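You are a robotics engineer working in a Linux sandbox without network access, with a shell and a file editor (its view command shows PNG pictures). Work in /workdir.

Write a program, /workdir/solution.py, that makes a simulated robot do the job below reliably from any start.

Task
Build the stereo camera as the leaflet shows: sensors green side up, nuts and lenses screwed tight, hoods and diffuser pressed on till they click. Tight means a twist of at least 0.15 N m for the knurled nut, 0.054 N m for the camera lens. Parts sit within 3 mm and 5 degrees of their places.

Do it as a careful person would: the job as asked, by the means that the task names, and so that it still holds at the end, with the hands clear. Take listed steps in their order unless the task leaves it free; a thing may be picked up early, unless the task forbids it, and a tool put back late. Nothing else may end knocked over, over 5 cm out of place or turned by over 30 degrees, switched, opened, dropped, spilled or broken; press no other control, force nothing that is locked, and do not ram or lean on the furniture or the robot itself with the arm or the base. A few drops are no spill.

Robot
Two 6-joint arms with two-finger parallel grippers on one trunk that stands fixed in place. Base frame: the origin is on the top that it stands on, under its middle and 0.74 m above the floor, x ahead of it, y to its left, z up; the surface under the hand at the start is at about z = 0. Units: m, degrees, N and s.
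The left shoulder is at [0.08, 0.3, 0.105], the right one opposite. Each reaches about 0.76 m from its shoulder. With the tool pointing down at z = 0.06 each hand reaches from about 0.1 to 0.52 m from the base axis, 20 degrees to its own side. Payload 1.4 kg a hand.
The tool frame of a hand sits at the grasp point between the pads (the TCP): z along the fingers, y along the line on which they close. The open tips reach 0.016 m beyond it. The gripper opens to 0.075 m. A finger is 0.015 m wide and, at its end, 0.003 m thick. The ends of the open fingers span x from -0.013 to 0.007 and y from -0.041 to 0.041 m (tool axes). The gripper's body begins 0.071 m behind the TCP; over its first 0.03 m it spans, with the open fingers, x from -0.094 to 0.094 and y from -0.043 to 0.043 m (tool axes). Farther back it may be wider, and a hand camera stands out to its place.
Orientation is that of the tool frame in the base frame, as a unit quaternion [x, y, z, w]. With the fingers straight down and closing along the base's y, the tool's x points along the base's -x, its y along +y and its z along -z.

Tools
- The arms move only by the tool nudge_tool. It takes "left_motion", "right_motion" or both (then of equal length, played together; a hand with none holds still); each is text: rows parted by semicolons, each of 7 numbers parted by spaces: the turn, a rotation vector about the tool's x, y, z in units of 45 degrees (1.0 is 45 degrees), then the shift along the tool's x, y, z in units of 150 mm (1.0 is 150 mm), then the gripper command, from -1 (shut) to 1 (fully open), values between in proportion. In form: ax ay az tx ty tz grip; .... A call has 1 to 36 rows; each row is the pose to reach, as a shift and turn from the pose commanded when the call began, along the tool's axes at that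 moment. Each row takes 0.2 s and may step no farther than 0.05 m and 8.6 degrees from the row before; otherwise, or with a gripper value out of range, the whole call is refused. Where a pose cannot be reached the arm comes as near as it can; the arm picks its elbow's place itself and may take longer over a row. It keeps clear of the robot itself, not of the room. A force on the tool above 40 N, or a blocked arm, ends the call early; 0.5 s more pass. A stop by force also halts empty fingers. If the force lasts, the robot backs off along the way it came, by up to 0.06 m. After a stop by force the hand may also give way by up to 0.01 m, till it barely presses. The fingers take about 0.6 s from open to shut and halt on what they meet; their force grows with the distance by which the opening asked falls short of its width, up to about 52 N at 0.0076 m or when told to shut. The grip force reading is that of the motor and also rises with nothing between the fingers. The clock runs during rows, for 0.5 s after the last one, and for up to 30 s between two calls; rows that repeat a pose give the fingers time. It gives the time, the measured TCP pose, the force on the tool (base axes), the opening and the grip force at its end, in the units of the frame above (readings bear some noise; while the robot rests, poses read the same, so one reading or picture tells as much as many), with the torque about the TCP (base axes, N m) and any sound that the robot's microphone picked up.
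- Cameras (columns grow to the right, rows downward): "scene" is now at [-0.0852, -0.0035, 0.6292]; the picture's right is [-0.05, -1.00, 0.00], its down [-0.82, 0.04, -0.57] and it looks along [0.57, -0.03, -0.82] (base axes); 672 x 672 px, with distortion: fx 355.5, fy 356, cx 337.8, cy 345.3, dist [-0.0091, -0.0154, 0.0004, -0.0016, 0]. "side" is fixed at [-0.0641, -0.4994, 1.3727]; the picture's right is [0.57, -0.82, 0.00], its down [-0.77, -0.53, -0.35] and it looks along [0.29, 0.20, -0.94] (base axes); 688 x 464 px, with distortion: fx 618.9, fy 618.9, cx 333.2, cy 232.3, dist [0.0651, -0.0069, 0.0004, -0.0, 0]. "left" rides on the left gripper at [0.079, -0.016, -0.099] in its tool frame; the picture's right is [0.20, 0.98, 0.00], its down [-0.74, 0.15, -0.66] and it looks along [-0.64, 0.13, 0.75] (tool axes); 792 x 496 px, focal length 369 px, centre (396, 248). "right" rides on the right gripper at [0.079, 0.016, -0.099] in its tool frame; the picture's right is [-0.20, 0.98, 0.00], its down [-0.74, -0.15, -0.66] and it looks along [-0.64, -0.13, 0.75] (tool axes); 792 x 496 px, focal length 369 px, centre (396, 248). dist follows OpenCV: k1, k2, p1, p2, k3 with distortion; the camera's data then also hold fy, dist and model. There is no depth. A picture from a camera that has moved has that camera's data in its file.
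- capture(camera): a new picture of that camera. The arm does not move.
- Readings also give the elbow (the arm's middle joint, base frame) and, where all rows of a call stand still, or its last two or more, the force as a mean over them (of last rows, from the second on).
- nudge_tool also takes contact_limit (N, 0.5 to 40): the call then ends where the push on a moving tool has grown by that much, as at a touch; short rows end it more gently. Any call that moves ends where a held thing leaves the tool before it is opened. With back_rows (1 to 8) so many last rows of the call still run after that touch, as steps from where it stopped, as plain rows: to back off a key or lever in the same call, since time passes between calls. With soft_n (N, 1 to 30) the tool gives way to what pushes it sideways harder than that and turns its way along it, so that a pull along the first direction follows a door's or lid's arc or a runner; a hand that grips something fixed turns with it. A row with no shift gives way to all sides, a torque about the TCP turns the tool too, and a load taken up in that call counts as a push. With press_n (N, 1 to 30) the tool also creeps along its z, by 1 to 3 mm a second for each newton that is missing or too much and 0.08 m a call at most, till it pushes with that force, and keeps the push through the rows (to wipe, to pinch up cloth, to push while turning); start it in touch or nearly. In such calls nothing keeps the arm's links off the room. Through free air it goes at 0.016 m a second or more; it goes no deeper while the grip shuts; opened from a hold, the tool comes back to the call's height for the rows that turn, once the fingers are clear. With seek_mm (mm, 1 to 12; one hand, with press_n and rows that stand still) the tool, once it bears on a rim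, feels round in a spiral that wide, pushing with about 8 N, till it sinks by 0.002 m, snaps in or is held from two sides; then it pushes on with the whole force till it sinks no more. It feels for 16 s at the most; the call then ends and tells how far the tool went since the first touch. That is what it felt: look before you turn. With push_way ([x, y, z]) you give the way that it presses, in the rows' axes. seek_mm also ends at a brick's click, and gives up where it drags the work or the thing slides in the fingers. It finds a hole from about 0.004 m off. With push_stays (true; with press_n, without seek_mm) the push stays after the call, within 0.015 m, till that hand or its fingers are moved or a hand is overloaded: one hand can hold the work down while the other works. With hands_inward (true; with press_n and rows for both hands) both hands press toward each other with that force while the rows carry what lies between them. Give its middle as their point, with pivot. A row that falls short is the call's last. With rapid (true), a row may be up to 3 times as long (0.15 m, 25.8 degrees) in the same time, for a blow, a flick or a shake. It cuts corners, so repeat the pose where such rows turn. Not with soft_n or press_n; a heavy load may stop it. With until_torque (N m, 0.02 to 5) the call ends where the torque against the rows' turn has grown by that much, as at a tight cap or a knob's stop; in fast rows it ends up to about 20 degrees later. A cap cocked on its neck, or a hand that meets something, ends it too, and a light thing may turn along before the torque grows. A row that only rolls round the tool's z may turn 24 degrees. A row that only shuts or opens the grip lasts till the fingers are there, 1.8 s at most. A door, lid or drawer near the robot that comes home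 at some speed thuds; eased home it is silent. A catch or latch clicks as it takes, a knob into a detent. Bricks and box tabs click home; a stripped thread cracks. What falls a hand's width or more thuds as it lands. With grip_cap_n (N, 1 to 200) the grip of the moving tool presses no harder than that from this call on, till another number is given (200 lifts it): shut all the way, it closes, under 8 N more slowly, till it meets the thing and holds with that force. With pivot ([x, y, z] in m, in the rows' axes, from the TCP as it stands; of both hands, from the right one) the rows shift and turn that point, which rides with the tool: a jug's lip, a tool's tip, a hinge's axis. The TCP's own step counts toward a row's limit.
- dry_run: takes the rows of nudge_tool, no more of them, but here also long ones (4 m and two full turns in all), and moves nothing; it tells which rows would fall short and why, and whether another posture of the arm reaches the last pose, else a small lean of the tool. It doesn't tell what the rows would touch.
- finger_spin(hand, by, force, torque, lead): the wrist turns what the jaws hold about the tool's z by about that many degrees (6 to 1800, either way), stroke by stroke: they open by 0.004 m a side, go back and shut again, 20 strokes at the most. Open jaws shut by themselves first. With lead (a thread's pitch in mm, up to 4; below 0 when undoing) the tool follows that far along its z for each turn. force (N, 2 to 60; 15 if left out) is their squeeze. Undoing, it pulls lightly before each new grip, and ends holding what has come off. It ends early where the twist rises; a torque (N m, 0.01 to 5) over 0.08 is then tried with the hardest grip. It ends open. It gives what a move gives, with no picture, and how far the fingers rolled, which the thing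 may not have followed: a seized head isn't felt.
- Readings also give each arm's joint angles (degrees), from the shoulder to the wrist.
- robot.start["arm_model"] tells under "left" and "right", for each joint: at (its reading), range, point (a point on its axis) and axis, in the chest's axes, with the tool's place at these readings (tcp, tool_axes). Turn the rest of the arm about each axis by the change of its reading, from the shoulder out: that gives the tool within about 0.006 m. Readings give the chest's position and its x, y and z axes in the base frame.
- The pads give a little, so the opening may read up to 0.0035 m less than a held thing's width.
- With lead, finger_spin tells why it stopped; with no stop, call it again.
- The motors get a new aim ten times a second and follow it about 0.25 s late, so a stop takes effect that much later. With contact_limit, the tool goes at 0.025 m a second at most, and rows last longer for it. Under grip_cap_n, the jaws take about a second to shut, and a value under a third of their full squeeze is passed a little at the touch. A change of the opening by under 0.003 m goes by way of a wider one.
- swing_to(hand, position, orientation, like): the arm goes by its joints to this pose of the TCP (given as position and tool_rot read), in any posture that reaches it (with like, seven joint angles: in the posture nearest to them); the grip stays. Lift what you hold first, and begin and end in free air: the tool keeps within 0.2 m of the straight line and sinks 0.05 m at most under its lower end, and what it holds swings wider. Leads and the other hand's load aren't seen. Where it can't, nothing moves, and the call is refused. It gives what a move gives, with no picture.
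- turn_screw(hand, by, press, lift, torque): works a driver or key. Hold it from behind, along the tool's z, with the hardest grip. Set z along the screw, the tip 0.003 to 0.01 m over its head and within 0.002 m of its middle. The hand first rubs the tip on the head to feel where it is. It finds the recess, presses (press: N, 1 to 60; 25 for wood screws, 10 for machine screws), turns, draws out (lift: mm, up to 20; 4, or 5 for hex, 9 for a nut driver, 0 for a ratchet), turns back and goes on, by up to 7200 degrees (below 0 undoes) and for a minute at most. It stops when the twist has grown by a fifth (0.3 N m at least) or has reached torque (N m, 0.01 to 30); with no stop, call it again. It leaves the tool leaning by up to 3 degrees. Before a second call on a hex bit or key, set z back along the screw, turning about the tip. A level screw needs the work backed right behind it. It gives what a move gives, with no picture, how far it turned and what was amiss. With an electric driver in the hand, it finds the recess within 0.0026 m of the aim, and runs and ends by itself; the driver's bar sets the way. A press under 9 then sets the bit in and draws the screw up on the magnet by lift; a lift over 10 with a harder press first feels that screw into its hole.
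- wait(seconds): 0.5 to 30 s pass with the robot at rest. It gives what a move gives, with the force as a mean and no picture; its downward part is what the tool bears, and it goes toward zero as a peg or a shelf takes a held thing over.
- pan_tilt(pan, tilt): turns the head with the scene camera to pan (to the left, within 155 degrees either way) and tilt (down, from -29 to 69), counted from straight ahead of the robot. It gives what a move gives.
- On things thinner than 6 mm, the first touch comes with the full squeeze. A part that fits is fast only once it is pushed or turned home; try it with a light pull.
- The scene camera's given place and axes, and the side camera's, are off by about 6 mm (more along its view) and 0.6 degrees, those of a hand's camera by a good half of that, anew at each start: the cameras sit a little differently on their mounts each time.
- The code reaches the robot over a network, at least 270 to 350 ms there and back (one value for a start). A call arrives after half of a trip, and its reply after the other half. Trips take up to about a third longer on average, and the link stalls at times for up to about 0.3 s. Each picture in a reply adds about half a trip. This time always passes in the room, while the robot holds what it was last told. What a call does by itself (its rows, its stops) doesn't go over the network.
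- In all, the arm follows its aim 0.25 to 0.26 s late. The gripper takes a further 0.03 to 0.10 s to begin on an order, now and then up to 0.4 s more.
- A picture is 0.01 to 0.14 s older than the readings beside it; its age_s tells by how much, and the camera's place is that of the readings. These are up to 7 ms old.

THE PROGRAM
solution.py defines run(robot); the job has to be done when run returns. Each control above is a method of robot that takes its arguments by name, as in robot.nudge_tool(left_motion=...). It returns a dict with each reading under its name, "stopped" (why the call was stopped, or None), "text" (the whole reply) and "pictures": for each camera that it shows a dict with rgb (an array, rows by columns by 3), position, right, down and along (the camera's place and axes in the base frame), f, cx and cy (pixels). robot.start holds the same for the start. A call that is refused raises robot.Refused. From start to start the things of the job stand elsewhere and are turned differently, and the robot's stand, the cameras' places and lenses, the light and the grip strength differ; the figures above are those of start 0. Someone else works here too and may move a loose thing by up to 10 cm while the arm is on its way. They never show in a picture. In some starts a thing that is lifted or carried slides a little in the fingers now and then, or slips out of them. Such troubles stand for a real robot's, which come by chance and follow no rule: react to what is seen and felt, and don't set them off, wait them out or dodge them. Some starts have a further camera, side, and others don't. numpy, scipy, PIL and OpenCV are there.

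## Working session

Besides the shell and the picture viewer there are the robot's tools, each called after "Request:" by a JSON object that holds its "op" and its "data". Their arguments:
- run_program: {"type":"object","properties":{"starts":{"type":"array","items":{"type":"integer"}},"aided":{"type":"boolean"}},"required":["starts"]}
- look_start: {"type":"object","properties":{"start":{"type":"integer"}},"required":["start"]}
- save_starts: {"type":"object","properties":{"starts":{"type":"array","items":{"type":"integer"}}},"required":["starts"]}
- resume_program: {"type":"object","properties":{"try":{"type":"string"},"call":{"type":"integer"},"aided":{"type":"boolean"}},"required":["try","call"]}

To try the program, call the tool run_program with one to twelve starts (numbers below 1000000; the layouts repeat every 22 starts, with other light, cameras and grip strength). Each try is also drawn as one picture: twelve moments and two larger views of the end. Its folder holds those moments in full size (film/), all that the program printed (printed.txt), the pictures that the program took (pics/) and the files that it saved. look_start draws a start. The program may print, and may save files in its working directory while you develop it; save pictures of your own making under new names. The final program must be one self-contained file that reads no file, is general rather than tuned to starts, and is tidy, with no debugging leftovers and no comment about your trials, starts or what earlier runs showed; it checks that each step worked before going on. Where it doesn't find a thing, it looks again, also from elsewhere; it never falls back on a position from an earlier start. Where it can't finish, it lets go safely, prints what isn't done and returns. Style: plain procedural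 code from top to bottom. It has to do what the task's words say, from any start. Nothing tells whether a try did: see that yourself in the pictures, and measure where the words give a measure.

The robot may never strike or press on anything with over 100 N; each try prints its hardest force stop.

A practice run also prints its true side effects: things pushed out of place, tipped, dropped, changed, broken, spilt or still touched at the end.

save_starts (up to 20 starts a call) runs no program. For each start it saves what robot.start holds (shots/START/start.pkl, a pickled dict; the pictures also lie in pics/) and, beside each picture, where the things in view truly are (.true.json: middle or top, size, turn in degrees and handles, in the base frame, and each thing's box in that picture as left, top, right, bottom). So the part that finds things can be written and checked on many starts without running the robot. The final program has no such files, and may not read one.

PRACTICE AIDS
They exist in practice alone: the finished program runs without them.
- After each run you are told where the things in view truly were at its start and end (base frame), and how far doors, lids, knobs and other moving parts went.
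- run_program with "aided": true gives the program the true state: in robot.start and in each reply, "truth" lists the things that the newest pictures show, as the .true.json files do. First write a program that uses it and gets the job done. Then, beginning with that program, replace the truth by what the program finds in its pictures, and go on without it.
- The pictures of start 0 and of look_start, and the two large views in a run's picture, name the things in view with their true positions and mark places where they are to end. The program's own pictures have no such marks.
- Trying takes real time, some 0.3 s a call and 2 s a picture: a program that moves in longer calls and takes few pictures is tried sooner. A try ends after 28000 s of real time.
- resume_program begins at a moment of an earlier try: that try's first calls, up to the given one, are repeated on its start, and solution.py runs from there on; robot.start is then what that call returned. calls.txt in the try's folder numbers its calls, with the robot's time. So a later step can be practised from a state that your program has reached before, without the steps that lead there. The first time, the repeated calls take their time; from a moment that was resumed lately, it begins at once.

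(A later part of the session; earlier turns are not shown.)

```bash
cd /workdir; cat src/d_motion.py src/e_views.py src/g_space.py
```

```text
# ---------------------------------------------------------------- moving

def note(world, reply):
    """Keeps the readings of a reply."""
    for hand, arm in world.arms.items():
        arm.reading = frame(Rotation.from_quat(reply[hand + "_tool_rot"]).as_matrix(),
                            1000 * np.array(reply[hand + "_position"]))
        arm.joints = list(reply[hand + "_joint angles"])
        arm.opening = 1000 * reply[hand + "_opening"]
        arm.force = np.array(reply[hand + "_ft_force"])
        arm.torque = np.array(reply[hand + "_wrist_torque"])
    if "snap" in str(reply.get("heard")):
        world.clicked = any(step.fix == "click" for step, _ in world.to_do[:1])
    return reply


def tool_pose(arm):
    return true_pose(arm, arm.reading)


def straight(A, B, step=40.0, angle=7.5 * DEG):
    """Poses on the straight way from A to B, without A."""
    distance, turned = apart(A, B)
    count = max(1, int(np.ceil(max(distance / step, turned / angle))))
    rotation = untwist(inverse(A) @ B)[3:]
    return [frame(A[:3, :3] @ turn(rotation * t), A[:3, 3] + t * (B[:3, 3] - A[:3, 3]))
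            for t in np.arange(1, count + 1) / count]


def motion(arm, commands):
    """The robot's rows for commanded poses."""
    rows, last = [], np.zeros(3)
    for T in commands:
        shift, rotation = np.split(untwist(inverse(arm.command) @ T), 2)
        last = rotation if length(rotation - last) < np.pi else rotation * (1 - 2 * np.pi / length(rotation))
        rows.append(" ".join(f"{v:.6f}" for v in (*last / (45 * DEG), *shift / 150, arm.grip)))
    return {arm.hand + "_motion": "; ".join(rows)}


def admits(world, arm, commands):
    """How many of these poses the robot says that it can pass without meeting itself."""
    some = np.unique(np.linspace(len(commands) - 1, 0, 36).round().astype(int))
    text = world.robot.dry_run(**motion(arm, [commands[k] for k in some]))["text"]
    meeting = re.search(r"row (\d+): the arm would meet", text)
    return some[int(meeting[1]) - 1] if meeting else len(commands)


def play(world, arm, commands, opening=None, step=40.0, **options):
    """Moves the tool through commanded poses, by at most step a row. False if it was stopped."""
    if opening is not None:
        arm.grip = np.clip(opening / 37.5 - 1, -1, 1)
    angle = (22 if options.get("rapid") else 8) * DEG
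    poses = [T for A, B in zip([arm.command, *commands], commands) for T in straight(A, B, step, angle)]
    for first in range(0, len(poses), 36):
        reply = note(world, world.robot.nudge_tool(**motion(arm, poses[first:first + 36]), **options))
        stopped = bool(reply["stopped"]) or any("out of reach" in key for key in reply)
        arm.command = poses[first:first + 36][-1]
        if stopped:
            for either in world.arms.values():
                either.command, either.aim_is_exact = either.reading, False
        if arm.load and (arm.opening < arm.load.width - 6 or "left the tool" in str(reply["stopped"])):
            world.lost, arm.load = Record(kind=arm.load.kind, pose=tool_pose(arm) @ arm.load.pose), None
            play(world, arm, [arm.command] * 3)
            raise Setback("the part left the fingers")
        if stopped:
            return False
    return True


def follow(world, arm, poses, **options):
    """Moves the tool through true poses."""
    if not play(world, arm, [reading_for(arm, T) for T in poses], **options):
        raise Setback("the arm was stopped on its way")


def settle(world, arm, goal, within=0.6, tries=3):
    """Shakes off the joints' friction till the fingertips stand over where they do at the goal."""
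    command, wanted = arm.command, reading_for(arm, goal)
    for attempt in range(tries):
        if length((apply(arm.reading, (0, 0, TIP)) - apply(wanted, (0, 0, TIP)))[:2]) < within:
            break
        lack = untwist(inverse(arm.reading) @ wanted) * (1 + 0.4 * attempt)
        play(world, arm, [command @ twist(lack)] * 2 + [command])


def set_opening(world, arm, opening, **options):
    play(world, arm, [arm.command], opening, **options)


def take_aim(world, arm, T):
    """Makes T, which lies close by, the commanded pose. After a stop, readings tell that pose only roughly."""
    arm.command, arm.aim_is_exact = T, True
    note(world, world.robot.swing_to(hand=arm.hand, position=list(T[:3, 3] / 1000), like=arm.joints,
                                     orientation=list(Rotation.from_matrix(T[:3, :3]).as_quat())))


def leaned(hand, T, angle):
    """T leaned forward about the TCP, away from the arm's base."""
    out = (T[:3, 3] - T[:3, :3] @ WRIST_TO_TCP - arm_base(hand))[:2]
    return frame(turn(angle * np.r_[out[1], -out[0], 0] / length(out)) @ T[:3, :3], T[:3, 3])


def within_reach(arm, T):
    """T, leaned forward as little as lets the arm get there; None if that does not help."""
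    for angle in np.arange(0, 36, 3) * DEG:
        if slack(joints_at(arm, leaned(arm.hand, T, angle))) > 0:
            return leaned(arm.hand, T, angle)
    return None


# ---------------------------------------------------------------- pictures and calibration

def given_pose(picture):
    axes = np.c_[picture["right"], picture["down"], picture["along"]]
    return frame(Rotation.from_matrix(axes).as_matrix(), 1000 * np.array(picture["position"]))


def camera_motion(shot):
    """Where a shot's camera stood, and how that moves with each of its errors (shift, turn)."""
    owner = shot.owner
    if owner.hand is None:
        T = shot.given @ twist(owner.error)
        axes, centre = T[:3, :3].T, T[:3, 3]
        return T, np.block([[axes, 0 * axes], [np.cross(centre, axes), axes]])
    tool, points, axes = true_chain(owner, shot.q, shot.load)
    joints, unit = np.c_[np.cross(points, axes), axes], np.eye(3)
    return tool @ owner.mount, np.block([[joints], [joints[1:5] * shot.load[:, None]], [unit, 0 * unit],
                                         [np.cross(arm_base(owner.hand), unit), unit]])


def refresh(view):
    """Brings a view up to date with the calibration."""
    place_camera(view, camera_motion(view.shot)[0])
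    view.covered = np.zeros(view.rgb.shape[:2], bool)
    if view.shot.owner.hand:
        view.tool = view.pose @ inverse(view.shot.owner.mount)
        view.covered = gripper_mask(view, view.tool, view.opening)
    return view


def develop(photo):
    """The view for a photo: its camera's pose, and the images by which colours and edges are found."""
    smooth = cv2.GaussianBlur(np.sqrt(photo.rgb.astype(np.float32) + 8) * 16, (0, 0), 0.7)
    tones = tones_of(photo.rgb)
    return refresh(Record(**vars(photo), photo=photo, f=photo.shot.f, centre=photo.shot.centre,
                          tones=tones - table_tone(tones, photo.shot.owner.tone), smooth=smooth))


def look(world, owner):
    """Takes a picture with an arm's camera or with the head's."""
    name = owner.hand or "scene"
    picture = world.robot.capture(camera=name)["pictures"][name]
    rgb, f, centre = picture["rgb"], picture["f"], np.array([picture["cx"], picture["cy"]]) - 0.5
    if "dist" in picture:
        lens = [np.array([[f, 0, centre[0]], [0, fy, centre[1]], [0, 0, 1]]) for fy in (picture["fy"], f)]
        rgb = cv2.undistort(rgb, lens[0], np.array(picture["dist"]), None, lens[1])
    shot = Record(owner=owner, given=given_pose(picture), f=f, centre=centre)
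    photo = Record(shot=shot, rgb=rgb, joints={hand: joints_for(hand, arm.reading) for hand, arm in world.arms.items()})
    if owner.hand:
        shot.q = joints_for(owner.hand, shot.given @ inverse(owner.given_mount))
        shot.load = gravity_load(owner.hand, shot.q)
        photo.opening = owner.opening
    return develop(photo)


def add_sighting(world, view, thing, T):
    """Records that a thing on the table shows as if it stood at T."""
    points = np.array([[0, 0, 0.7 * thing.kind.height]])
    if "plate" in thing.kind.name:
        points = visible_edges(view, thing.kind.shape, T)[0]
        points = points[np.argsort(points[:, 0])[np.linspace(0, len(points) - 1, 6).astype(int)]]
    for point, pixel in zip(points, project(view, apply(T, points))[0]):
        world.sightings.append(Record(shot=view.shot, spot=thing.spot, point=point, pixel=pixel))


def calibrate(world, rounds=3):
    """Finds the errors of arms and head, and the things' places, that best explain all sightings."""
    seen = world.sightings
    owners = [*world.arms.values(), world.head]
    spots = list({id(s.spot): s.spot for s in seen}.values())
    shots = {id(s.shot): s.shot for s in seen}
    sizes = [len(o.error) for o in owners] + [3] * len(spots)
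    columns = {id(item): np.arange(end - size, end)
               for item, size, end in zip(owners + spots, sizes, np.cumsum(sizes))}
    prior = np.concatenate([o.sigma for o in owners] + [(200, 200, 0.5)] * len(spots)) ** -2.0
    f = np.array([s.shot.f for s in seen])
    measured = np.array([s.pixel - s.shot.centre for s in seen]) / f[:, None]
    for number in range(rounds):
        cameras = {key: camera_motion(shot) for key, shot in shots.items()}
        C = np.array([cameras[id(s.shot)][0] for s in seen])
        X = np.array([apply(s.spot.pose, s.point) for s in seen])
        moves = np.zeros((len(seen), 3, len(prior)))
        for s, x, move in zip(seen, X, moves):
            motion, arm = cameras[id(s.shot)][1], x - s.spot.pose[:3, 3]
            skew = np.array([[0, -x[2], x[1]], [x[2], 0, -x[0]], [-x[1], x[0], 0]])
            move[:, columns[id(s.shot.owner)]] = skew @ motion[:, 3:].T - motion[:, :3].T
            move[:2, columns[id(s.spot)]] = (1, 0, -arm[1]), (0, 1, arm[0])
        local = np.einsum("nji,nj->ni", C[:, :3, :3], X - C[:, :3, 3])
        moves = np.einsum("nji,njk->nik", C[:, :3, :3], moves)
        expected = local[:, :2] / local[:, 2:]
        noise = np.hypot(0.0025, 0.4 / local[:, 2:])
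        misfit = (measured - expected) / noise
        J = (moves[:, :2] - expected[:, :, None] * moves[:, 2:]) / (local[:, 2:] * noise)[:, :, None]
        weights = np.repeat(1 / (1 + (length(misfit) / (2 * 2 ** (rounds - 1 - number))) ** 2), 2)
        J, errors = J.reshape(-1, len(prior)), np.concatenate([o.error for o in owners] + [np.zeros(3 * len(spots))])
        step = np.linalg.solve(J.T @ (J * weights[:, None]) + np.diag(prior),
                               J.T @ (weights * misfit.ravel()) - prior * errors)
        for owner in owners:
            owner.error = owner.error + step[columns[id(owner)]]
        for spot in spots:
            dx, dy, dyaw = step[columns[id(spot)]]
            spot.pose = pose(dx, dy) @ spot.pose @ pose(yaw=dyaw)
    return length(misfit)


def calibrate_mount(arm, view):
    """Finds the camera's place on the hand from the fingers' outline; False if that is not clear."""
    sigma = (3, 3, 3, 0.3 * DEG, 0.3 * DEG, 0.3 * DEG)
    fits = [fit_edges(view, lambda T: finger_edges(view, view.opening, T),
                      twist([*depth * view.pose[:3, 2], 0, 0, 0]) @ view.tool, sigma, search=25)
            for depth in (-6, 0, 6)]
    tool, support, _ = max(fits, key=lambda fit: fit[1])
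    if support > 0.7:
        arm.mount = inverse(tool) @ view.pose
    return support > 0.7


def new_world(robot):
    start = robot.start
    world = Record(robot=robot, arms={}, things=[], sightings=[], surveyed=False,
                   head=Record(hand=None, error=np.zeros(6), sigma=np.r_[5, 5, 8, np.full(3, 0.6 * DEG)]),
                   leaflet=None, heights=new_map(TALL), work_kind=KINDS["back plate"], work_yaw=0.0,
                   to_do=[(step, place) for step in STEPS for place in step.places],
                   placed=False, lost=None, missed=[], clicked=False, aim=None, failed=[], seater=None)
    for hand in SIDE:
        world.arms[hand] = Record(hand=hand, error=np.zeros(16), sigma=ARM_ERROR, grip=1.0, load=None)
    note(world, start)
    for hand, arm in world.arms.items():
        arm.command, arm.aim_is_exact = arm.reading, False
        arm.mount = arm.given_mount = inverse(arm.reading) @ given_pose(start["pictures"][hand])
    for owner in (world.head, *world.arms.values()):
        owner.tone = table_tone(tones_of(start["pictures"][owner.hand or "scene"]["rgb"]))
    return world


# ---------------------------------------------------------------- room to move

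CRUISE = 60.0  # an empty hand keeps this far from the table
CARRY = 20.0  # a part is carried this low, where nothing is in its way
LEVELS = (130, 100, 80, 60, 45, 30, 20, 10, 0)
TALL = 160.0  # the height assumed where no picture tells
OUTWARD = (40, 20, 0, -20, 60, 80)  # bearings for a parked arm, in degrees


def finger_cloud():
    """Points on the +y finger and its carriage, counted from its pad."""
    points = []
    for z in (TIP, 12.8, 6, 0, -6, -12.6, -20, -28, -35, -50, -71):
        back = np.interp(-z, (-TIP, -12.8, 35, 50), (0, -6.6, -49, -94))
        thickness = np.interp(-z, (-TIP, 12.6, 50), (2.7, 7.5, 27))
        points += [(x, y, z) for x in np.linspace(back, 6.4, 3 + int(-back / 11)) for y in (0, thickness)]
    return np.array(points)


FINGER_CLOUD = finger_cloud()
HAND_BODY = np.mgrid[-94:6:4j, -43:43:3j, -95:-71:2j].reshape(3, -1).T
HAND_CAMERA = np.mgrid[-12:12:3j, -12:12:3j, -22:0:2j].reshape(3, -1).T


def hull_of(arm, opening, load=None):
    """Points on a hand and on what it holds, and the balls that are to be kept off the robot, in the tool's frame."""
    points = [(FINGER_CLOUD + (0, opening / 2, 0)) * (1, side, 1) for side in (-1, 1)]
    held = apply(load.pose, outline(load.kind.shape, np.array([1e3, 0, 1e3]), 14)[:, :3]) if load else np.zeros((0, 3))
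    return Record(points=np.vstack([*points, HAND_BODY, apply(arm.mount, HAND_CAMERA), held]),
                  balls=np.vstack([hand_balls(arm.hand, opening), np.c_[held, np.zeros(len(held))][::3]]))


def new_map(value=0.0):
    return np.full(MAP_SIZE[::-1], value, np.float32)


def map_at(image, points):
    column, row = np.clip(np.round(to_cells(points)).astype(int), 0, np.array(MAP_SIZE) - 1).T
    return image[row, column]


def map_points(mask, step=1):
    return np.argwhere(mask[::step, ::step])[:, ::-1] * step * CELL + MAP_CORNER


def widened(image, margin):
    return cv2.dilate(image, cv2.getStructuringElement(cv2.MORPH_ELLIPSE, (2 * int(margin / CELL) + 1,) * 2))


def without_slivers(image, width):
    return cv2.morphologyEx(np.float32(image), cv2.MORPH_OPEN, np.ones((int(width / CELL) | 1,) * 2))


def carve(world, view):
    """Lowers the map of heights to the lines along which a view shows bare table, a wooden rest or a flat part."""
    bare, wood = (np.uint8(likeness(view.tones, colour) * ~view.covered > 0.5) for colour in ("table", "wood"))
    low = cv2.morphologyEx(bare | np.uint8(without_slivers(wood, 6)), cv2.MORPH_CLOSE, np.ones((3, 3)))
    bare = cv2.erode(bare, np.ones((2, 2)))
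    for thing in world.things:
        if thing.kind.height < 10:
            fill_solid(view, low, apply(thing.spot.pose, corners_of(thing.kind.shape[0], 2)))
    for z in LEVELS:
        if z < view.pose[2, 3] - 40:
            clear = from_above(view, low * ~view.covered if z >= 30 else bare, z) > 0.5
            np.minimum(world.heights, z, out=world.heights, where=clear)


def map_room(world, views):
    """Finds the table top, and the planes that bound the wall and the leaflet before it."""
    patches = np.uint8(without_slivers(world.heights == 0, 30))
    _, labels, stats, _ = cv2.connectedComponentsWithStats(patches)
    largest = labels == 1 + stats[1:, cv2.CC_STAT_AREA].argmax()
    corners = cv2.boxPoints(cv2.minAreaRect(np.float32(map_points(largest))))
    world.table = new_map()
    fill_hull(world.table, to_cells(corners), 1)
    wall = find_wall(views, corners)
    world.leaflet = find_leaflet(views, wall)
    faces = [(-0.866, 0, 0.5, 0), (0.99, 0, 0.139, -183), (0, 1, 0, -210), (0, -1, 0, -210), (0, 0, 1, -257)]
    world.solids = [faces @ inverse(world.leaflet), [(-1, 0, 0, 10)] @ inverse(wall)]


def heights_of(placed):
    """A map of the heights of shapes, each given with its pose."""
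    heights = new_map()
    solids = [apply(T, corners_of(e)) for shape, T in placed for e in shape if e.z1 > e.z0]
    for corners in sorted(solids, key=lambda corners: corners[:, 2].max()):
        fill_hull(heights, to_cells(corners), corners[:, 2].max())
    return heights


def obstacles(world, without=None, idle=False):
    """What is in the way: height maps with a tight and a wide margin, and a map of unknown things.

    With idle, each arm reckons with the other one as parked.
    """
    feet = [(ARM_FEET + [rod(0, 0, 0, 20, 60, ANY)], pose())]
    things = [(thing.kind.shape, thing.spot.pose) for thing in world.things]
    explained = heights_of(feet + things + [([rod(60, y, 0, 1, 62, ANY) for y in (-300, 300)], pose())])
    fill_hull(explained, to_cells(apply(world.leaflet, LEAFLET)), 1)
    unknown = without_slivers(world.heights * world.table * (widened(explained, 6) == 0), 6)
    known = heights_of(feet + [placed for placed, thing in zip(things, world.things) if thing is not without])
    postures = [arm.rest if idle else joints_for(arm.hand, arm.reading) for arm in world.arms.values()]
    others = [np.vstack([KEEP_OUT, robot_balls(hand, q, OPEN_HAND)]) for hand, q in zip(world.arms, postures)]
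    return Record(tight=widened(np.maximum(known, without_slivers(unknown * (unknown > 45), 14)), 2),
                  wide=widened(np.maximum(known, unknown), 14), unknown=unknown,
                  solids=world.solids, others=dict(zip(world.arms, others[::-1])), failed=world.failed)


def in_room(arm, q, hull):
    """Balls (x, y, z, radius) round an arm and its hand at these readings, from the middle of the upper arm on."""
    points = apply(true_chain(arm, q, gravity_load(arm.hand, q))[0], hull.points)
    return np.vstack([arm_balls(arm.hand, q)[3:], np.c_[points, np.zeros(len(points))]])


def lack_of_height(space, arm, balls):
    """How far each of these balls must rise to travel safely."""
    floor = CARRY if arm.load else CRUISE
    return np.maximum(map_at(space.wide, balls) + 18, floor) - balls[:, 2] + balls[:, 3]


def depths_in(space, arm, balls, tight=False):
    """How deep each of these balls reaches into the room's things, with a tight or a wide margin round them."""
    depths = [(5 if tight else 18) + balls[:, 3] - (balls[:, :3] @ faces[:, :3].T + faces[:, 3]).max(1)
              for faces in space.solids]
    if tight:
        return np.max([*depths, map_at(space.tight, balls) - 0.5 - balls[:, 2] + balls[:, 3]], axis=0)
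    return np.max([*depths, lack_of_height(space, arm, balls)], axis=0)


def self_gap(space, arm, q, hull):
    """How much nearer to itself the robot lets the arm come than it is at these readings."""
    balls = robot_balls(arm.hand, q, hull.balls)
    return min((length(some[:, None, :3] - others[:, :3]) - some[:, 3:] - others[:, 3]).min()
               for some, others in ((balls[4:], space.others[arm.hand]), (balls[-len(hull.balls):], balls[:7])))


def intrusion(space, arm, q, hull, tight=False):
    """How deep the arm at these readings reaches into anything."""
    return max(depths_in(space, arm, in_room(arm, q, hull), tight).max(),
               (-2 if tight else 10) - self_gap(space, arm, q, hull))


def ladder(space, arm, T, hull, way=UP):
    """Poses from T out till the hand is above everything: along a way where that is free, and else straight up."""
    def rung(T):
        U = within_reach(arm, T)
        return None if U is None else Record(aim=T, pose=U, balls=in_room(arm, joints_at(arm, U), hull)[7:])

    rungs, last = [], rung(T)
    while last and len(rungs) < 40:
        rungs.append(last)
        if lack_of_height(space, arm, last.balls).max() <= 0:
            break
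        bearable, last = np.maximum(depths_in(space, arm, last.balls), 0), rung(pose(*5 * way) @ last.aim)
        if way[2] < 0.999 and (last is None or (depths_in(space, arm, last.balls) > bearable).any()):
            last = rung(raised(rungs[-1].aim, 5)) or last
    return [one.pose for one in rungs]


def rise(world, space, arm, way=UP):
    """Lifts the hand till it is above everything."""
    poses = ladder(space, arm, true_pose(arm, arm.command), hull_of(arm, arm.opening, arm.load), way)
    if len(poses) > 1:
        follow(world, arm, poses[:0:-2][::-1])


def by_joints(hand, stations, step):
    """Joint angles from station to station, by which the tool moves about step at a time."""
    out = [stations[0]]
    for a, b in zip(stations, stations[1:]):
        fine = [chain(hand, q)[0] for q in np.linspace(a, b, 9)]
        distance, turned = np.max([apart(A, B) for A, B in zip(fine, fine[1:])], axis=0) * 8
        out += list(np.linspace(a, b, 2 + int(max(distance / step, turned / (7 * DEG))))[1:])
    return out


def low_routes(space, arm, start, goal, hull):
    """Ways on which a held part keeps close over what lies under it, the lowest and shortest first."""
    middle, choices = chain(arm.hand, (start + goal) / 2)[0], []
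    aside = min(70, 0.3 * apart(chain(arm.hand, start)[0], chain(arm.hand, goal)[0])[0])
    for x, y in np.mgrid[-2:3, -2:3].reshape(2, -1).T * aside if aside > 20 else [(0, 0)]:
        via = joints_for(arm.hand, pose(x, y) @ middle)
        if slack(via) > 0:
            way = by_joints(arm.hand, [start, via, goal], 18)
            lacks = np.array([lack_of_height(space, arm, in_room(arm, q, hull)[7:]).max() for q in way])
            apart_by = np.abs(np.subtract.outer(*[range(len(way))] * 2))
            lacks = (lacks - 15 * np.maximum(apart_by - 1, 0)).max(1)
            poses = [raised(chain(arm.hand, q)[0], lack + 1) for q, lack in zip(way, lacks)]
            choices.append((sum(T[2, 3] for T in poses), poses))
    for _, poses in sorted(choices, key=lambda choice: choice[0])[:8]:
        yield [joints_for(arm.hand, T) for T in poses] + [goal]


def high_routes(hand, start, goal):
    """Ways between two sets of joint angles, the shortest detours first."""
    def drawn_in(q, share, roll):
        return np.r_[q[:5] + share * np.r_[0, DEG * np.array([-20, 20, -8, 0]) - q[1:5]], roll]

    detours = [[]] + [[q - (0, lift * DEG, 0, 0, 0, 0) for q in (start, goal)] for lift in (3, 7, 14)]
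    detours += [[drawn_in(start, share, first), drawn_in(goal, share, second)]
                for share in (0.3, 0.6, 1.0) for first, second in ((start[5], goal[5]), (0, 0))]
    random = np.random.default_rng(0)
    detours += [[drawn_in(q, random.uniform(0, 1), random.uniform(-1.6, 1.6)) + random.normal(0, 12 * DEG, 6)
                 for q in (start, goal)] for _ in range(40)]
    for stations in detours:
        yield by_joints(hand, [start, *stations, goal], 34)


def routes(space, arm, goal, hull):
    """Free ways to the goal's joint angles. Next to its ends, a way may be as narrow as they are."""
    start, narrow = joints_for(arm.hand, arm.command), []
    ends = np.maximum([intrusion(space, arm, q, hull) for q in (start, goal)], 0)
    for ways in (low_routes(space, arm, start, goal, hull) if arm.load else [], high_routes(arm.hand, start, goal)):
        for way in ways:
            if min(slack(q) for q in way) < min(0, slack(start)):
                continue
            places = np.array([chain(arm.hand, q)[0][:3, 3] for q in way])
            allowed = 2 + (ends * (length(places[:, None] - places[[0, -1]]) < 80)).max(1)
            depths = np.array([intrusion(space, arm, q, hull) for q in way])
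            if (depths <= allowed).all():
                yield way
            elif (depths <= allowed + 10).all():
                narrow.append((np.maximum(depths - allowed, 0).sum(), way))
    yield from (way for _, way in sorted(narrow, key=lambda choice: choice[0])[:4])


def travel(world, space, arm, goal, opening=None, then=()):
    """Takes the hand up and over to the goal's joint angles, if the robot also admits the poses to follow then."""
    rise(world, space, arm)
    if not arm.aim_is_exact:
        take_aim(world, arm, arm.command)
    if opening and abs(opening - arm.opening) > 2:
        set_opening(world, arm, opening)
    after = [reading_for(arm, T) for T in then]
    for way in routes(space, arm, goal, hull_of(arm, arm.opening, arm.load)):
        commands = [chain(arm.hand, q)[0] for q in way]
        admitted = admits(world, arm, commands + after)
        if admitted == len(commands + after):
            if not play(world, arm, commands, opening):
                raise Setback("the arm was stopped on its way")
            return
        if admitted >= len(commands) - 1:
            break
    raise NoWay("no free way was found")


def park(world, arm, bearings=OUTWARD, lean=-18):
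    """Raises an arm out of the way, turned outward as far as there is room."""
    space, hull = obstacles(world), hull_of(arm, 75)
    postures = [DEG * np.array([SIDE[arm.hand] * bearing, lean, -44 - 0.45 * lean, -8, 0, 0]) for bearing in bearings]
    arm.rest = min(postures, key=lambda q: max(0, intrusion(space, arm, q, hull)))
    if np.abs(joints_for(arm.hand, arm.command) - arm.rest).max() > 3 * DEG:
        travel(world, space, arm, arm.rest)
```

```bash
cd /workdir; cat src/h_survey.py src/hb_stray.py
```

```text
# ---------------------------------------------------------------- keeping track of the things

def known(world, kind):
    """The things of a kind, the most trusted first."""
    return sorted((thing for thing in world.things if thing.kind.name == kind.name), key=lambda thing: -thing.trust)


def forget(world, things):
    world.things = [thing for thing in world.things if not any(thing is other for other in things)]


def miss(world, kind, T, trusted=True):
    """Notes that a part is no longer at T. If it truly was, it may now lie anywhere round there."""
    world.missed.append(Record(kind=kind, place=T[:3, 3], to_check=trusted))
    if trusted:
        np.maximum(world.heights, heights_of([([rod(0, 0, 0, 45, 110, ANY)], pose(*T[:2, 3]))]), out=world.heights)


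def give_up(world, thing):
    forget(world, [thing])
    miss(world, thing.kind, thing.spot.pose, thing.trust > 0.6 and world.surveyed)


def grounded(view, one, thing):
    """The upright pose in which a detection would show as it does: as high as the thing, or else as is usual."""
    rest, middle = thing.spot.pose[2, 3] if thing else one.kind.rest, 0.7 * one.kind.shape[0].z1
    x, y, _ = on_level(view, project(view, apply(one.pose, (0, 0, middle)))[0], rest + middle)
    return pose(x, y, rest, yaw_of(one.pose))


def facing_like(kind, T, yaw):
    """Of the poses that are alike for this kind, the one nearest to a yaw."""
    lack = wrap(yaw - yaw_of(T))
    return T @ pose(yaw=lack - (wrap(lack, kind.period) if kind.period else 0))


def pair_up(world, view, found, doubt):
    """Pairs detections with known things that lie within doubt of them and agree on a common shift."""
    pairs = [(one, thing, (grounded(view, one, thing) - thing.spot.pose)[:2, 3])
             for one in found for thing in known(world, one.kind)
             if one.thing is None and thing.shot is not view.shot and not astray(thing)]
    pairs = [pair for pair in pairs if length(pair[2]) < doubt + 3 * pair[0].grain]
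    if not pairs:
        return
    shifts = np.array([shift for _, _, shift in pairs])
    agreement = np.exp(-(length(shifts[:, None] - shifts) / (8 + doubt / 4)) ** 2)
    agreement = agreement[(agreement.sum(1) - length(shifts) / (4 * doubt)).argmax()]
    for k in np.argsort(-agreement):
        one, thing, _ = pairs[k]
        if agreement[k] > 0.1 and one.thing is None and thing.shot is not view.shot:
            one.thing, thing.shot = thing, view.shot
            one.pose = facing_like(one.kind, one.pose, yaw_of(thing.spot.pose))
            add_sighting(world, view, thing, one.pose)
    before = view.pose
    calibrate(world)
    place_camera(view, camera_motion(view.shot)[0])
    for one in found:
        one.pose = view.pose @ inverse(before) @ one.pose


def take_note(world, view, one):
    """Lets a detection improve the thing that it shows, or enter as a new thing in place of its rivals."""
    T, trust, thing = grounded(view, one, one.thing), one.score - 0.1 * one.grain, one.thing
    if thing and length((T - thing.spot.pose)[:2, 3]) < 3 + 2 * one.grain:
        if trust > thing.trust and one.kind.radius < 50:
            thing.spot.pose = pose(*thing.spot.pose[:3, 3], yaw_of(T))
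        thing.trust = max(thing.trust, trust)
        return
    if trust < 0.48 and any(gone.kind is one.kind and length(gone.place - T[:3, 3]) < 30 for gone in world.missed):
        return
    rivals = [other for other in world.things if other is thing or overlap(one.kind, T, other.kind, other.spot.pose)
              or (other.kind.name == one.kind.name and one.kind.radius > 50)]
    if all(trust > other.trust or other.kind.name == one.kind.name for other in rivals):
        forget(world, rivals)
        world.things.append(Record(kind=one.kind, spot=Record(pose=T), trust=trust, shot=view.shot))
        add_sighting(world, view, world.things[-1], one.pose)


def find_plate(world, view, kind, doubt):
    """Detections of a plate: followed from where it is known to be, or else looked for afresh."""
    def fitted(poses, share):
        for T in poses:
            pixels, depth = project(view, apply(T, np.linspace((-120, 0, 5), (120, 0, 5), 13)))
            if np.mean(in_picture(view, pixels) & (depth > 50)) > share:
                T, support, _ = fit_shape(view, kind.shape, T, (6, 6, 3, DEG, DEG, 3 * DEG),
                                          search=int(doubt), reaches=(6, 4, 3, 2, 1.5))
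                if support > 0.62:
                    return [Record(kind=kind, pose=T, score=support, thing=None, grain=depth.mean() / view.f)]
        return []

    if any(astray(thing) for thing in known(world, kind)):
        return []
    last = [thing.spot.pose for thing in known(world, kind)]
    return fitted(last, 0.35) or fitted([facing_like(kind, one.pose, yaw_of(last[0]) if last else world.work_yaw)
                                         for one in detect(view, [kind]) if one.colours > 0.45], 0.6)


def shows_table(view, thing):
    """Whether a view shows bare table where the thing should stand."""
    body = thing.kind.shape[0]
    pixels, depth = project(view, apply(thing.spot.pose, rim(body, (body.z0 + body.z1) / 2, -2)))
    return (depth.min() > 50 and in_picture(view, pixels).all()
            and likeness(cv2.remap(view.tones, np.float32(pixels[None]), None, cv2.INTER_LINEAR), "table").mean() > 0.85)


def on_work(world, view, one):
    """Whether a detection is only a part that is built in already."""
    middle = apply(one.pose, [(0, 0, one.kind.height / 2)])
    return any(hidden(work.kind.shape, apply(inverse(work.spot.pose), view.pose[:3, 3]),
                      apply(inverse(work.spot.pose), middle), 2)[0] for work in known(world, world.work_kind))


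def observe(world, view, around=None, doubts=(12,)):
    """Brings things, calibration and maps up to date with a view.

    doubts tell how far off the view may be at first. False if it shows too little to go by.
    """
    kinds = list({step.kind.name: step.kind for step, _ in world.to_do}.values())
    if any(arm.load for arm in world.arms.values()):
        kinds = []
    found = [one for one in detect(cover(world, view), [kind for kind in kinds if kind.radius < 50], around)
             if one.score > 0.55 and not on_work(world, view, one)]
    for doubt in doubts:
        pair_up(world, view, found, doubt)
    if doubts[0] > 12 and view.shot.owner.hand and sum(one.thing is not None for one in found) < 2:
        return False
    for kind in [world.work_kind] + [kind for kind in kinds if kind.radius > 50]:
        found += find_plate(world, view, kind, 12)
    pair_up(world, view, found, 12)
    for one in found:
        take_note(world, view, one)
    for thing in world.things:
        if thing.shot is not view.shot and shows_table(view, thing):
            give_up(world, thing)
    if world.surveyed or view.shot.owner is world.head:
        carve(world, view)
    return True


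def head_views(world, pans=(0, 50, -50)):
    views = []
    for pan in pans:
        note(world, world.robot.pan_tilt(pan=pan, tilt=58))
        views.append(look(world, world.head))
    return views


def look_round(world, pans=(0, 50, -50)):
    for view in head_views(world, pans):
        observe(world, view)


def look_at_room(world):
    """Maps the table, the wall and the leaflet anew with the head's camera; returns its views."""
    views, world.leaflet = head_views(world), None
    for view in views:
        carve(world, cover(world, view))
    map_room(world, views)
    return views


def look_behind_arms(world):
    """Leans the arms forward and looks at what they hid; returns the photos."""
    photos = []
    for arm in world.arms.values():
        with suppress(NoWay):
            park(world, arm, (-25, -10, 5, -40), lean=25)
        view, = head_views(world, [55 * SIDE[arm.hand]])
        observe(world, view)
        photos.append(view.photo)
        park(world, arm)
    return photos


def look_from_aside(world, arm, targets, taken):
    """Takes a hand to a posture, unlike those taken, from which its camera sees many targets; returns which."""
    random, hull, choices = np.random.default_rng(len(taken)), hull_of(arm, 75), []
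    space, view = obstacles(world), Record(**vars(arm.blank))
    for _ in range(600):
        bearing, radius, z, roll, pitch = random.uniform((-2.3, 130, 95, -1.7, 0), (2.3, 560, 170, 1.7, 0.6))
        x, y, _ = arm_base(arm.hand) + radius * about(2, bearing)[:, 0]
        T = leaned(arm.hand, tool_down(x, y, z, bearing + roll), pitch * random.integers(2))
        q = joints_for(arm.hand, T)
        if slack(q) > 8 * DEG:
            place_camera(view, T @ arm.mount)
            pixels, depth = project(view, targets)
            worth = in_picture(view, pixels) * (depth > 60) * np.minimum(1, 280 / np.maximum(depth, 1)) ** 2
            novelty = min([1.2] + [length((q - other) * (1, 1, 1, 1, 1, 0.6)) for other in taken])
            choices.append((np.sqrt(worth.sum()) * novelty, T, worth > 0.4))
    for _, T, in_view in sorted(choices, key=lambda choice: -choice[0]):
        q = joints_at(arm, T)
        if slack(q) > 0 and intrusion(space, arm, q, hull) <= (0 if world.surveyed else -12):
            taken.append(q)
            travel(world, space, arm, q, 75)
            return in_view
    raise NoWay("there is no place to look from")


def calibrate_arm(world, arm):
    """Looks at the things from several sides, to learn where the hand and its camera truly are; returns the photos."""
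    set_opening(world, arm, 75)
    view, taken, photos, mounted = look(world, arm), [], [], False
    arm.blank = Record(f=view.f, centre=view.centre, covered=view.covered)
    for _ in range(10):
        targets = np.vstack([apply(thing.spot.pose, [(x, 0, 10)]) for thing in world.things
                             for x in ((-100, 0, 100) if thing.kind.radius > 50 else (0,))])
        with suppress(NoWay):
            look_from_aside(world, arm, targets, taken)
            view = look(world, arm)
            mounted = mounted or calibrate_mount(arm, view)
            if observe(world, refresh(view), doubts=((70, 30, 12), (35, 12), (20, 12))[min(len(photos), 2)]):
                photos.append(view.photo)
        if len(photos) == 5:
            break
    park(world, arm)
    return photos


def look_into_shadows(world, arm):
    """Looks at the places next to parts, on an arm's side, that no picture has shown to be free."""
    taken = []
    for _ in range(3):
        places = map_points(obstacles(world).unknown > 45, 4)
        gaps = length(places[:, None] - [thing.spot.pose[:2, 3] for thing in world.things]).min(1)
        places = places[(gaps < 50) & (SIDE[arm.hand] * places[:, 1] > 0)]
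        if len(places) > 4:
            with suppress(NoWay):
                look_from_aside(world, arm, np.c_[places, np.full(len(places), 10)], taken)
                observe(world, look(world, arm))
    park(world, arm)


def survey(world):
    """Finds the things and what stands round them, and calibrates head and arms."""
    look_at_room(world)
    for arm in world.arms.values():
        above = [within_reach(arm, raised(arm.command, z)) for z in np.arange(10, 320 - arm.command[2, 3], 30)]
        follow(world, arm, [T for T in above if T is not None])
    for arm in world.arms.values():
        park(world, arm)
    for view in look_at_room(world):
        observe(world, refresh(view), doubts=(35, 12))
    photos = look_behind_arms(world) + [photo for arm in world.arms.values() for photo in calibrate_arm(world, arm)]
    world.heights = new_map(TALL)
    for photo in photos:
        carve(world, cover(world, develop(photo)))
    for view in look_at_room(world):
        observe(world, refresh(view))
    world.surveyed = True
    for arm in world.arms.values():
        look_into_shadows(world, arm)


# ---------------------------------------------------------------- parts that have fallen or are missing

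def part_sigma(kind, place, angle):
    return place, place, place, angle, angle, 2 * angle if kind.period else 1e-3


def the_work(world):
    """The work's shape and pose, as a list of what may hide a part."""
    return [(work.kind.shape, work.spot.pose) for work in known(world, world.work_kind)[:1]]


def resting_on(view, kind, T, height):
    """T moved along the line of sight, till the part's lowest point is at a height."""
    sight = apply(T, (0, 0, kind.height / 2)) - view.pose[:3, 3]
    return pose(*sight * (height - heights_spanned(kind, T)[0]) / min(sight[2], -0.4 * length(sight))) @ T


def levelled(kind, T):
    """T, made upright if it nearly is; a round part that is tilted is turned about itself till its y axis is level."""
    if T[2, 2] > np.cos(5 * DEG):
        return pose(*T[:3, 3], yaw_of(T))
    return T if kind.period else T @ pose(yaw=np.arctan2(T[2, 1], T[2, 0]))


def refit(world, view, thing, search):
    """A known thing's pose as a view shows it, and the share of its edges that was found."""
    kind, T = thing.kind, thing.spot.pose
    if astray(thing):
        fits = [fit_shape(view, kind.shape, T, part_sigma(kind, 3, 6 * DEG), the_work(world), search=search)]
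    else:
        fits = [fit_shape(view, kind.shape, resting_on(view, kind, T, rest), table_sigma(kind, 5, 1), search=search)
                for rest in sorted({kind.rest, 0}, reverse=True)]
    T, support, _ = fits[-1] if fits[-1][1] > fits[0][1] + 0.1 else fits[0]
    return levelled(kind, T), support


def attitudes(kind):
    """Ways in which a fallen part may lie, as turns about its middle."""
    tilts = (0, 15) if kind.radius > 50 else (0, 20, 40) if kind.height < 10 else (0, 25, 50, 72, 90, 110, 140, 180)
    yaws = np.arange(0, kind.period or 0.01, 4 * DEG if kind.radius > 50 else (15 if kind.height < 10 else 30) * DEG)
    return [pose(yaw=bearing) @ twist((0, 0, 0, 0, tilt * DEG, 0)) @ pose(0, 0, -kind.shape[0].z1 / 2, yaw - bearing)
            for tilt in tilts for yaw in yaws
            for bearing in np.linspace(0, 2 * np.pi, max(1, round(18 * np.sin(tilt * DEG))), endpoint=False)]


def edges_shown(view, kind, T, others):
    """The share of a part's outline that a view shows. Edges count once where they crowd, and little may be hidden."""
    _, pixels, normals = visible_edges(view, kind.shape, T, others)
    whole = len(np.unique(visible_edges(view, kind.shape, T)[1] // 5, axis=0))
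    distinct = np.unique(pixels // 5, axis=0, return_index=True)[1]
    if len(distinct) < 15:
        return 0.0
    offsets, clear = nearest_edges(view, pixels[distinct], normals[distinct], 2)
    return np.sum((np.abs(offsets) < 1.1) & (clear > 0.25)) / max(len(distinct), 0.85 * whole)


def holds_up(world, view, thing):
    """Whether a view shows a thing about where it is known to be; if not, it is given up."""
    T = refit(world, view, thing, 14)[0]
    if edges_shown(view, thing.kind, T, the_work(world)) > 0.55:
        thing.spot, thing.shot = Record(pose=T), view.shot
    else:
        give_up(world, thing)
    return thing.shot is view.shot


def without_known(world, view, kind):
    """A copy of a view in which the known things are covered; of a plate, only what has the kind's colour."""
    view = cover(world, Record(**vars(view)))
    mask = np.uint8(view.covered)
    for thing in world.things:
        if project(view, thing.spot.pose[:3, 3])[1] > 50:
            T, support = refit(world, view, thing, 8)
            for e in thing.kind.shape if support > 0.6 or thing.trust > 0.7 else []:
                if thing.kind.radius < 50 or kind.colour in (e.top, e.side):
                    fill_solid(view, mask, apply(T if support > 0.6 else thing.spot.pose, corners_of(e, 1)))
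    view.covered = mask > 0
    return view


def likelihood(view, masked, kind, T, others):
    """How well a part at T fits a view's edges and a masked view's colours; upright is likelier."""
    colours = match_colours(masked, kind, [T], 1, clutter=0.9)[0][0]
    return np.sqrt(colours) * edges_shown(view, kind, T, others) + 0.05 * (T[2, 2] > 0.99)


def fit_stray(world, view, masked, kind, seed):
    """How well a part explains a blob, and in which pose, on the table or on another thing, it does so best."""
    under = heights_of([(thing.kind.shape, thing.spot.pose) for thing in world.things if thing.trust > 0.5])
    under = widened(np.maximum(under, 16 * (from_above(view, likeness(view.tones, "wood")) > 0.5)), 20)
    pixel = project(view, np.r_[seed, kind.rest + 0.7 * kind.shape[0].z1])[0]
    middles = {z: on_level(view, pixel, z + min(kind.width, kind.height) / 2) for z in (0, 8, 16, 28, 42, 56)}
    levels = [z for z, middle in middles.items() if map_at(under, middle) >= z - 4]
    middle = middles[levels[(len(levels) - 1) // 2]]
    matches = match_colours(masked, kind, [pose(*middle) @ turned for turned in attitudes(kind)],
                            8 + 0.3 * kind.radius, clutter=0.9)
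    best = 0.0, None
    for (colours, guess), z in itertools.product(matches[:12], levels):
        if colours > 0.35:
            T = fit_shape(view, kind.shape, resting_on(view, kind, guess, z), part_sigma(kind, 2, 10 * DEG),
                          the_work(world), reaches=(6, 4, 3, 2, 1.5))[0]
            T = resting_on(view, kind, T, 0) if z == 0 else T
            score = likelihood(view, masked, kind, T, the_work(world)) + 0.03 * (z == 0)
            best = (score, levelled(kind, T)) if score > best[0] else best
    return best


def fit_seated(world, view, step, place):
    """How well, and in which pose, a view shows a part that has fallen onto its seat."""
    best, kind = (0.0, None), step.kind
    for work in known(world, world.work_kind)[:1]:
        T, support = refit(world, view, work, 12) if project(view, work.spot.pose[:3, 3])[1] > 50 else (None, 0)
        if support > 0.5:
            seat, others = T @ pose(place, 0, step.home), [(work.kind.shape, T)]
            tilts = [pose(0, 0, step.lift, yaw) @ twist((0, 0, 0, 0, 20 * DEG, 0)) @ pose(yaw=-yaw)
                     for yaw in np.arange(0, 360, 45) * DEG]
            for guess in [pose(z=z) for z in np.linspace(step.stop, step.lift, 3)] + tilts:
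                T = fit_shape(view, kind.shape, seat @ guess, part_sigma(kind, 1.5, 5 * DEG), others,
                              reaches=(6, 4, 3, 2, 1.5))[0]
                score = likelihood(view, view, kind, T, others) + 0.05
                best = (score, levelled(kind, T)) if score > best[0] else best
    return best


def find_stray(world, view, kind, place):
    """Looks in a view for an unknown part of a kind that lies in any way, first round a place; returns it or None."""
    masked = without_known(world, view, kind)
    seeds = [seed for seed in seeds_of(masked, kind) if length(np.r_[seed, 0] - view.pose[:3, 3]) < 450]
    fits = [fit_stray(world, view, masked, kind, seed) for seed in sorted(seeds, key=lambda s: length(s - place[:2]))[:5]]
    fits += [fit_seated(world, view, step, seat) for step, seat in world.to_do[:1] if step.kind is kind]
    score, T = max(fits, key=lambda fit: fit[0], default=(0, None))
    if score < 0.55:
        return None
    forget(world, [other for other in world.things if other.trust < 0.7 and other.kind.radius < 50
                   and length((other.spot.pose - T)[:2, 3]) < kind.height + 10])
    world.things.append(Record(kind=kind, spot=Record(pose=T), trust=min(score, 1.0), shot=view.shot))
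    return world.things[-1]


def look_at(world, arm, place, taken):
    """Takes a hand to where its camera sees a place from close by, from another side than those taken."""
    space, hull, choices = obstacles(world), hull_of(arm, 75), []
    for yaw, pitch, distance in itertools.product(np.arange(0, 360, 20) * DEG, (-15, 0, 20), (190, 240, 300)):
        T = tool_down(0, 0, 0, yaw, pitch * DEG)
        T = pose(*place - apply(T @ arm.mount, (0, -0.25 * distance, distance))) @ T
        if slack(joints_for(arm.hand, T)) > 6 * DEG:
            novelty = min([2] + [abs(wrap(yaw - other)) for other in taken])
            choices.append((distance / 100 + abs(pitch) / 50 + apart(tool_pose(arm), T)[1] / 4 - novelty, yaw, T))
    for _, yaw, T in sorted(choices, key=lambda choice: choice[0]):
        q = joints_at(arm, T)
        if slack(q) > 0 and intrusion(space, arm, q, hull) <= 0:
            taken.append(yaw)
            travel(world, space, arm, q, 75)
            return look(world, arm)
    raise NoWay("there is no place to look from")


def make_way(world, arm):
    """Parks the other arm."""
    for other in world.arms.values():
        if other is not arm:
            park(world, other)


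def look_near(world, gone):
    """Looks from several sides round the place where a part was last; True once two views show it."""
    gone.to_check, place, taken, found = False, np.r_[gone.place[:2], 15], [], None
    near, far = sorted(world.arms.values(), key=lambda arm: length(arm.reading[:3, 3] - place))
    for arm in [near] * 4 + [far] * 3:
        with suppress(NoWay):
            make_way(world, arm)
            view = look_at(world, arm, found.spot.pose[:3, 3] if found else place, taken)
            if found and holds_up(world, view, found):
                break
            found = find_stray(world, view, gone.kind, place)
            observe(world, view, around=(place, 0))
    return found is not None


def search(world, kind):
    """Looks for a kind of thing till one is known: where it was, with the head, then with the hands all over."""
    places = [gone for gone in world.missed[::-1] if gone.kind is kind]
    if kind.name != world.work_kind.name and any(look_near(world, gone) for gone in places if gone.to_check):
        return
    for arm in world.arms.values():
        park(world, arm)
    look_round(world, (0, 50, 100, -50, -100))
    if not known(world, kind):
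        look_behind_arms(world)
    unsure = map_points(without_slivers(obstacles(world).unknown, 10), 5)
    targets = np.vstack([np.c_[unsure, np.full(len(unsure), 10)], *[thing.spot.pose[:3, 3] for thing in world.things]])
    for arm in list(world.arms.values()) * 2:
        taken = []
        for _ in range(4):
            if known(world, kind):
                return
            with suppress(NoWay):
                targets = targets[~look_from_aside(world, arm, targets, taken)]
                view = look(world, arm)
                if kind.name != world.work_kind.name:
                    find_stray(world, view, kind, places[0].place if places else view.pose[:3, 3])
                observe(world, view)
        park(world, arm)
    if not known(world, kind):
        raise Setback(f"no {kind.name} was found")
```

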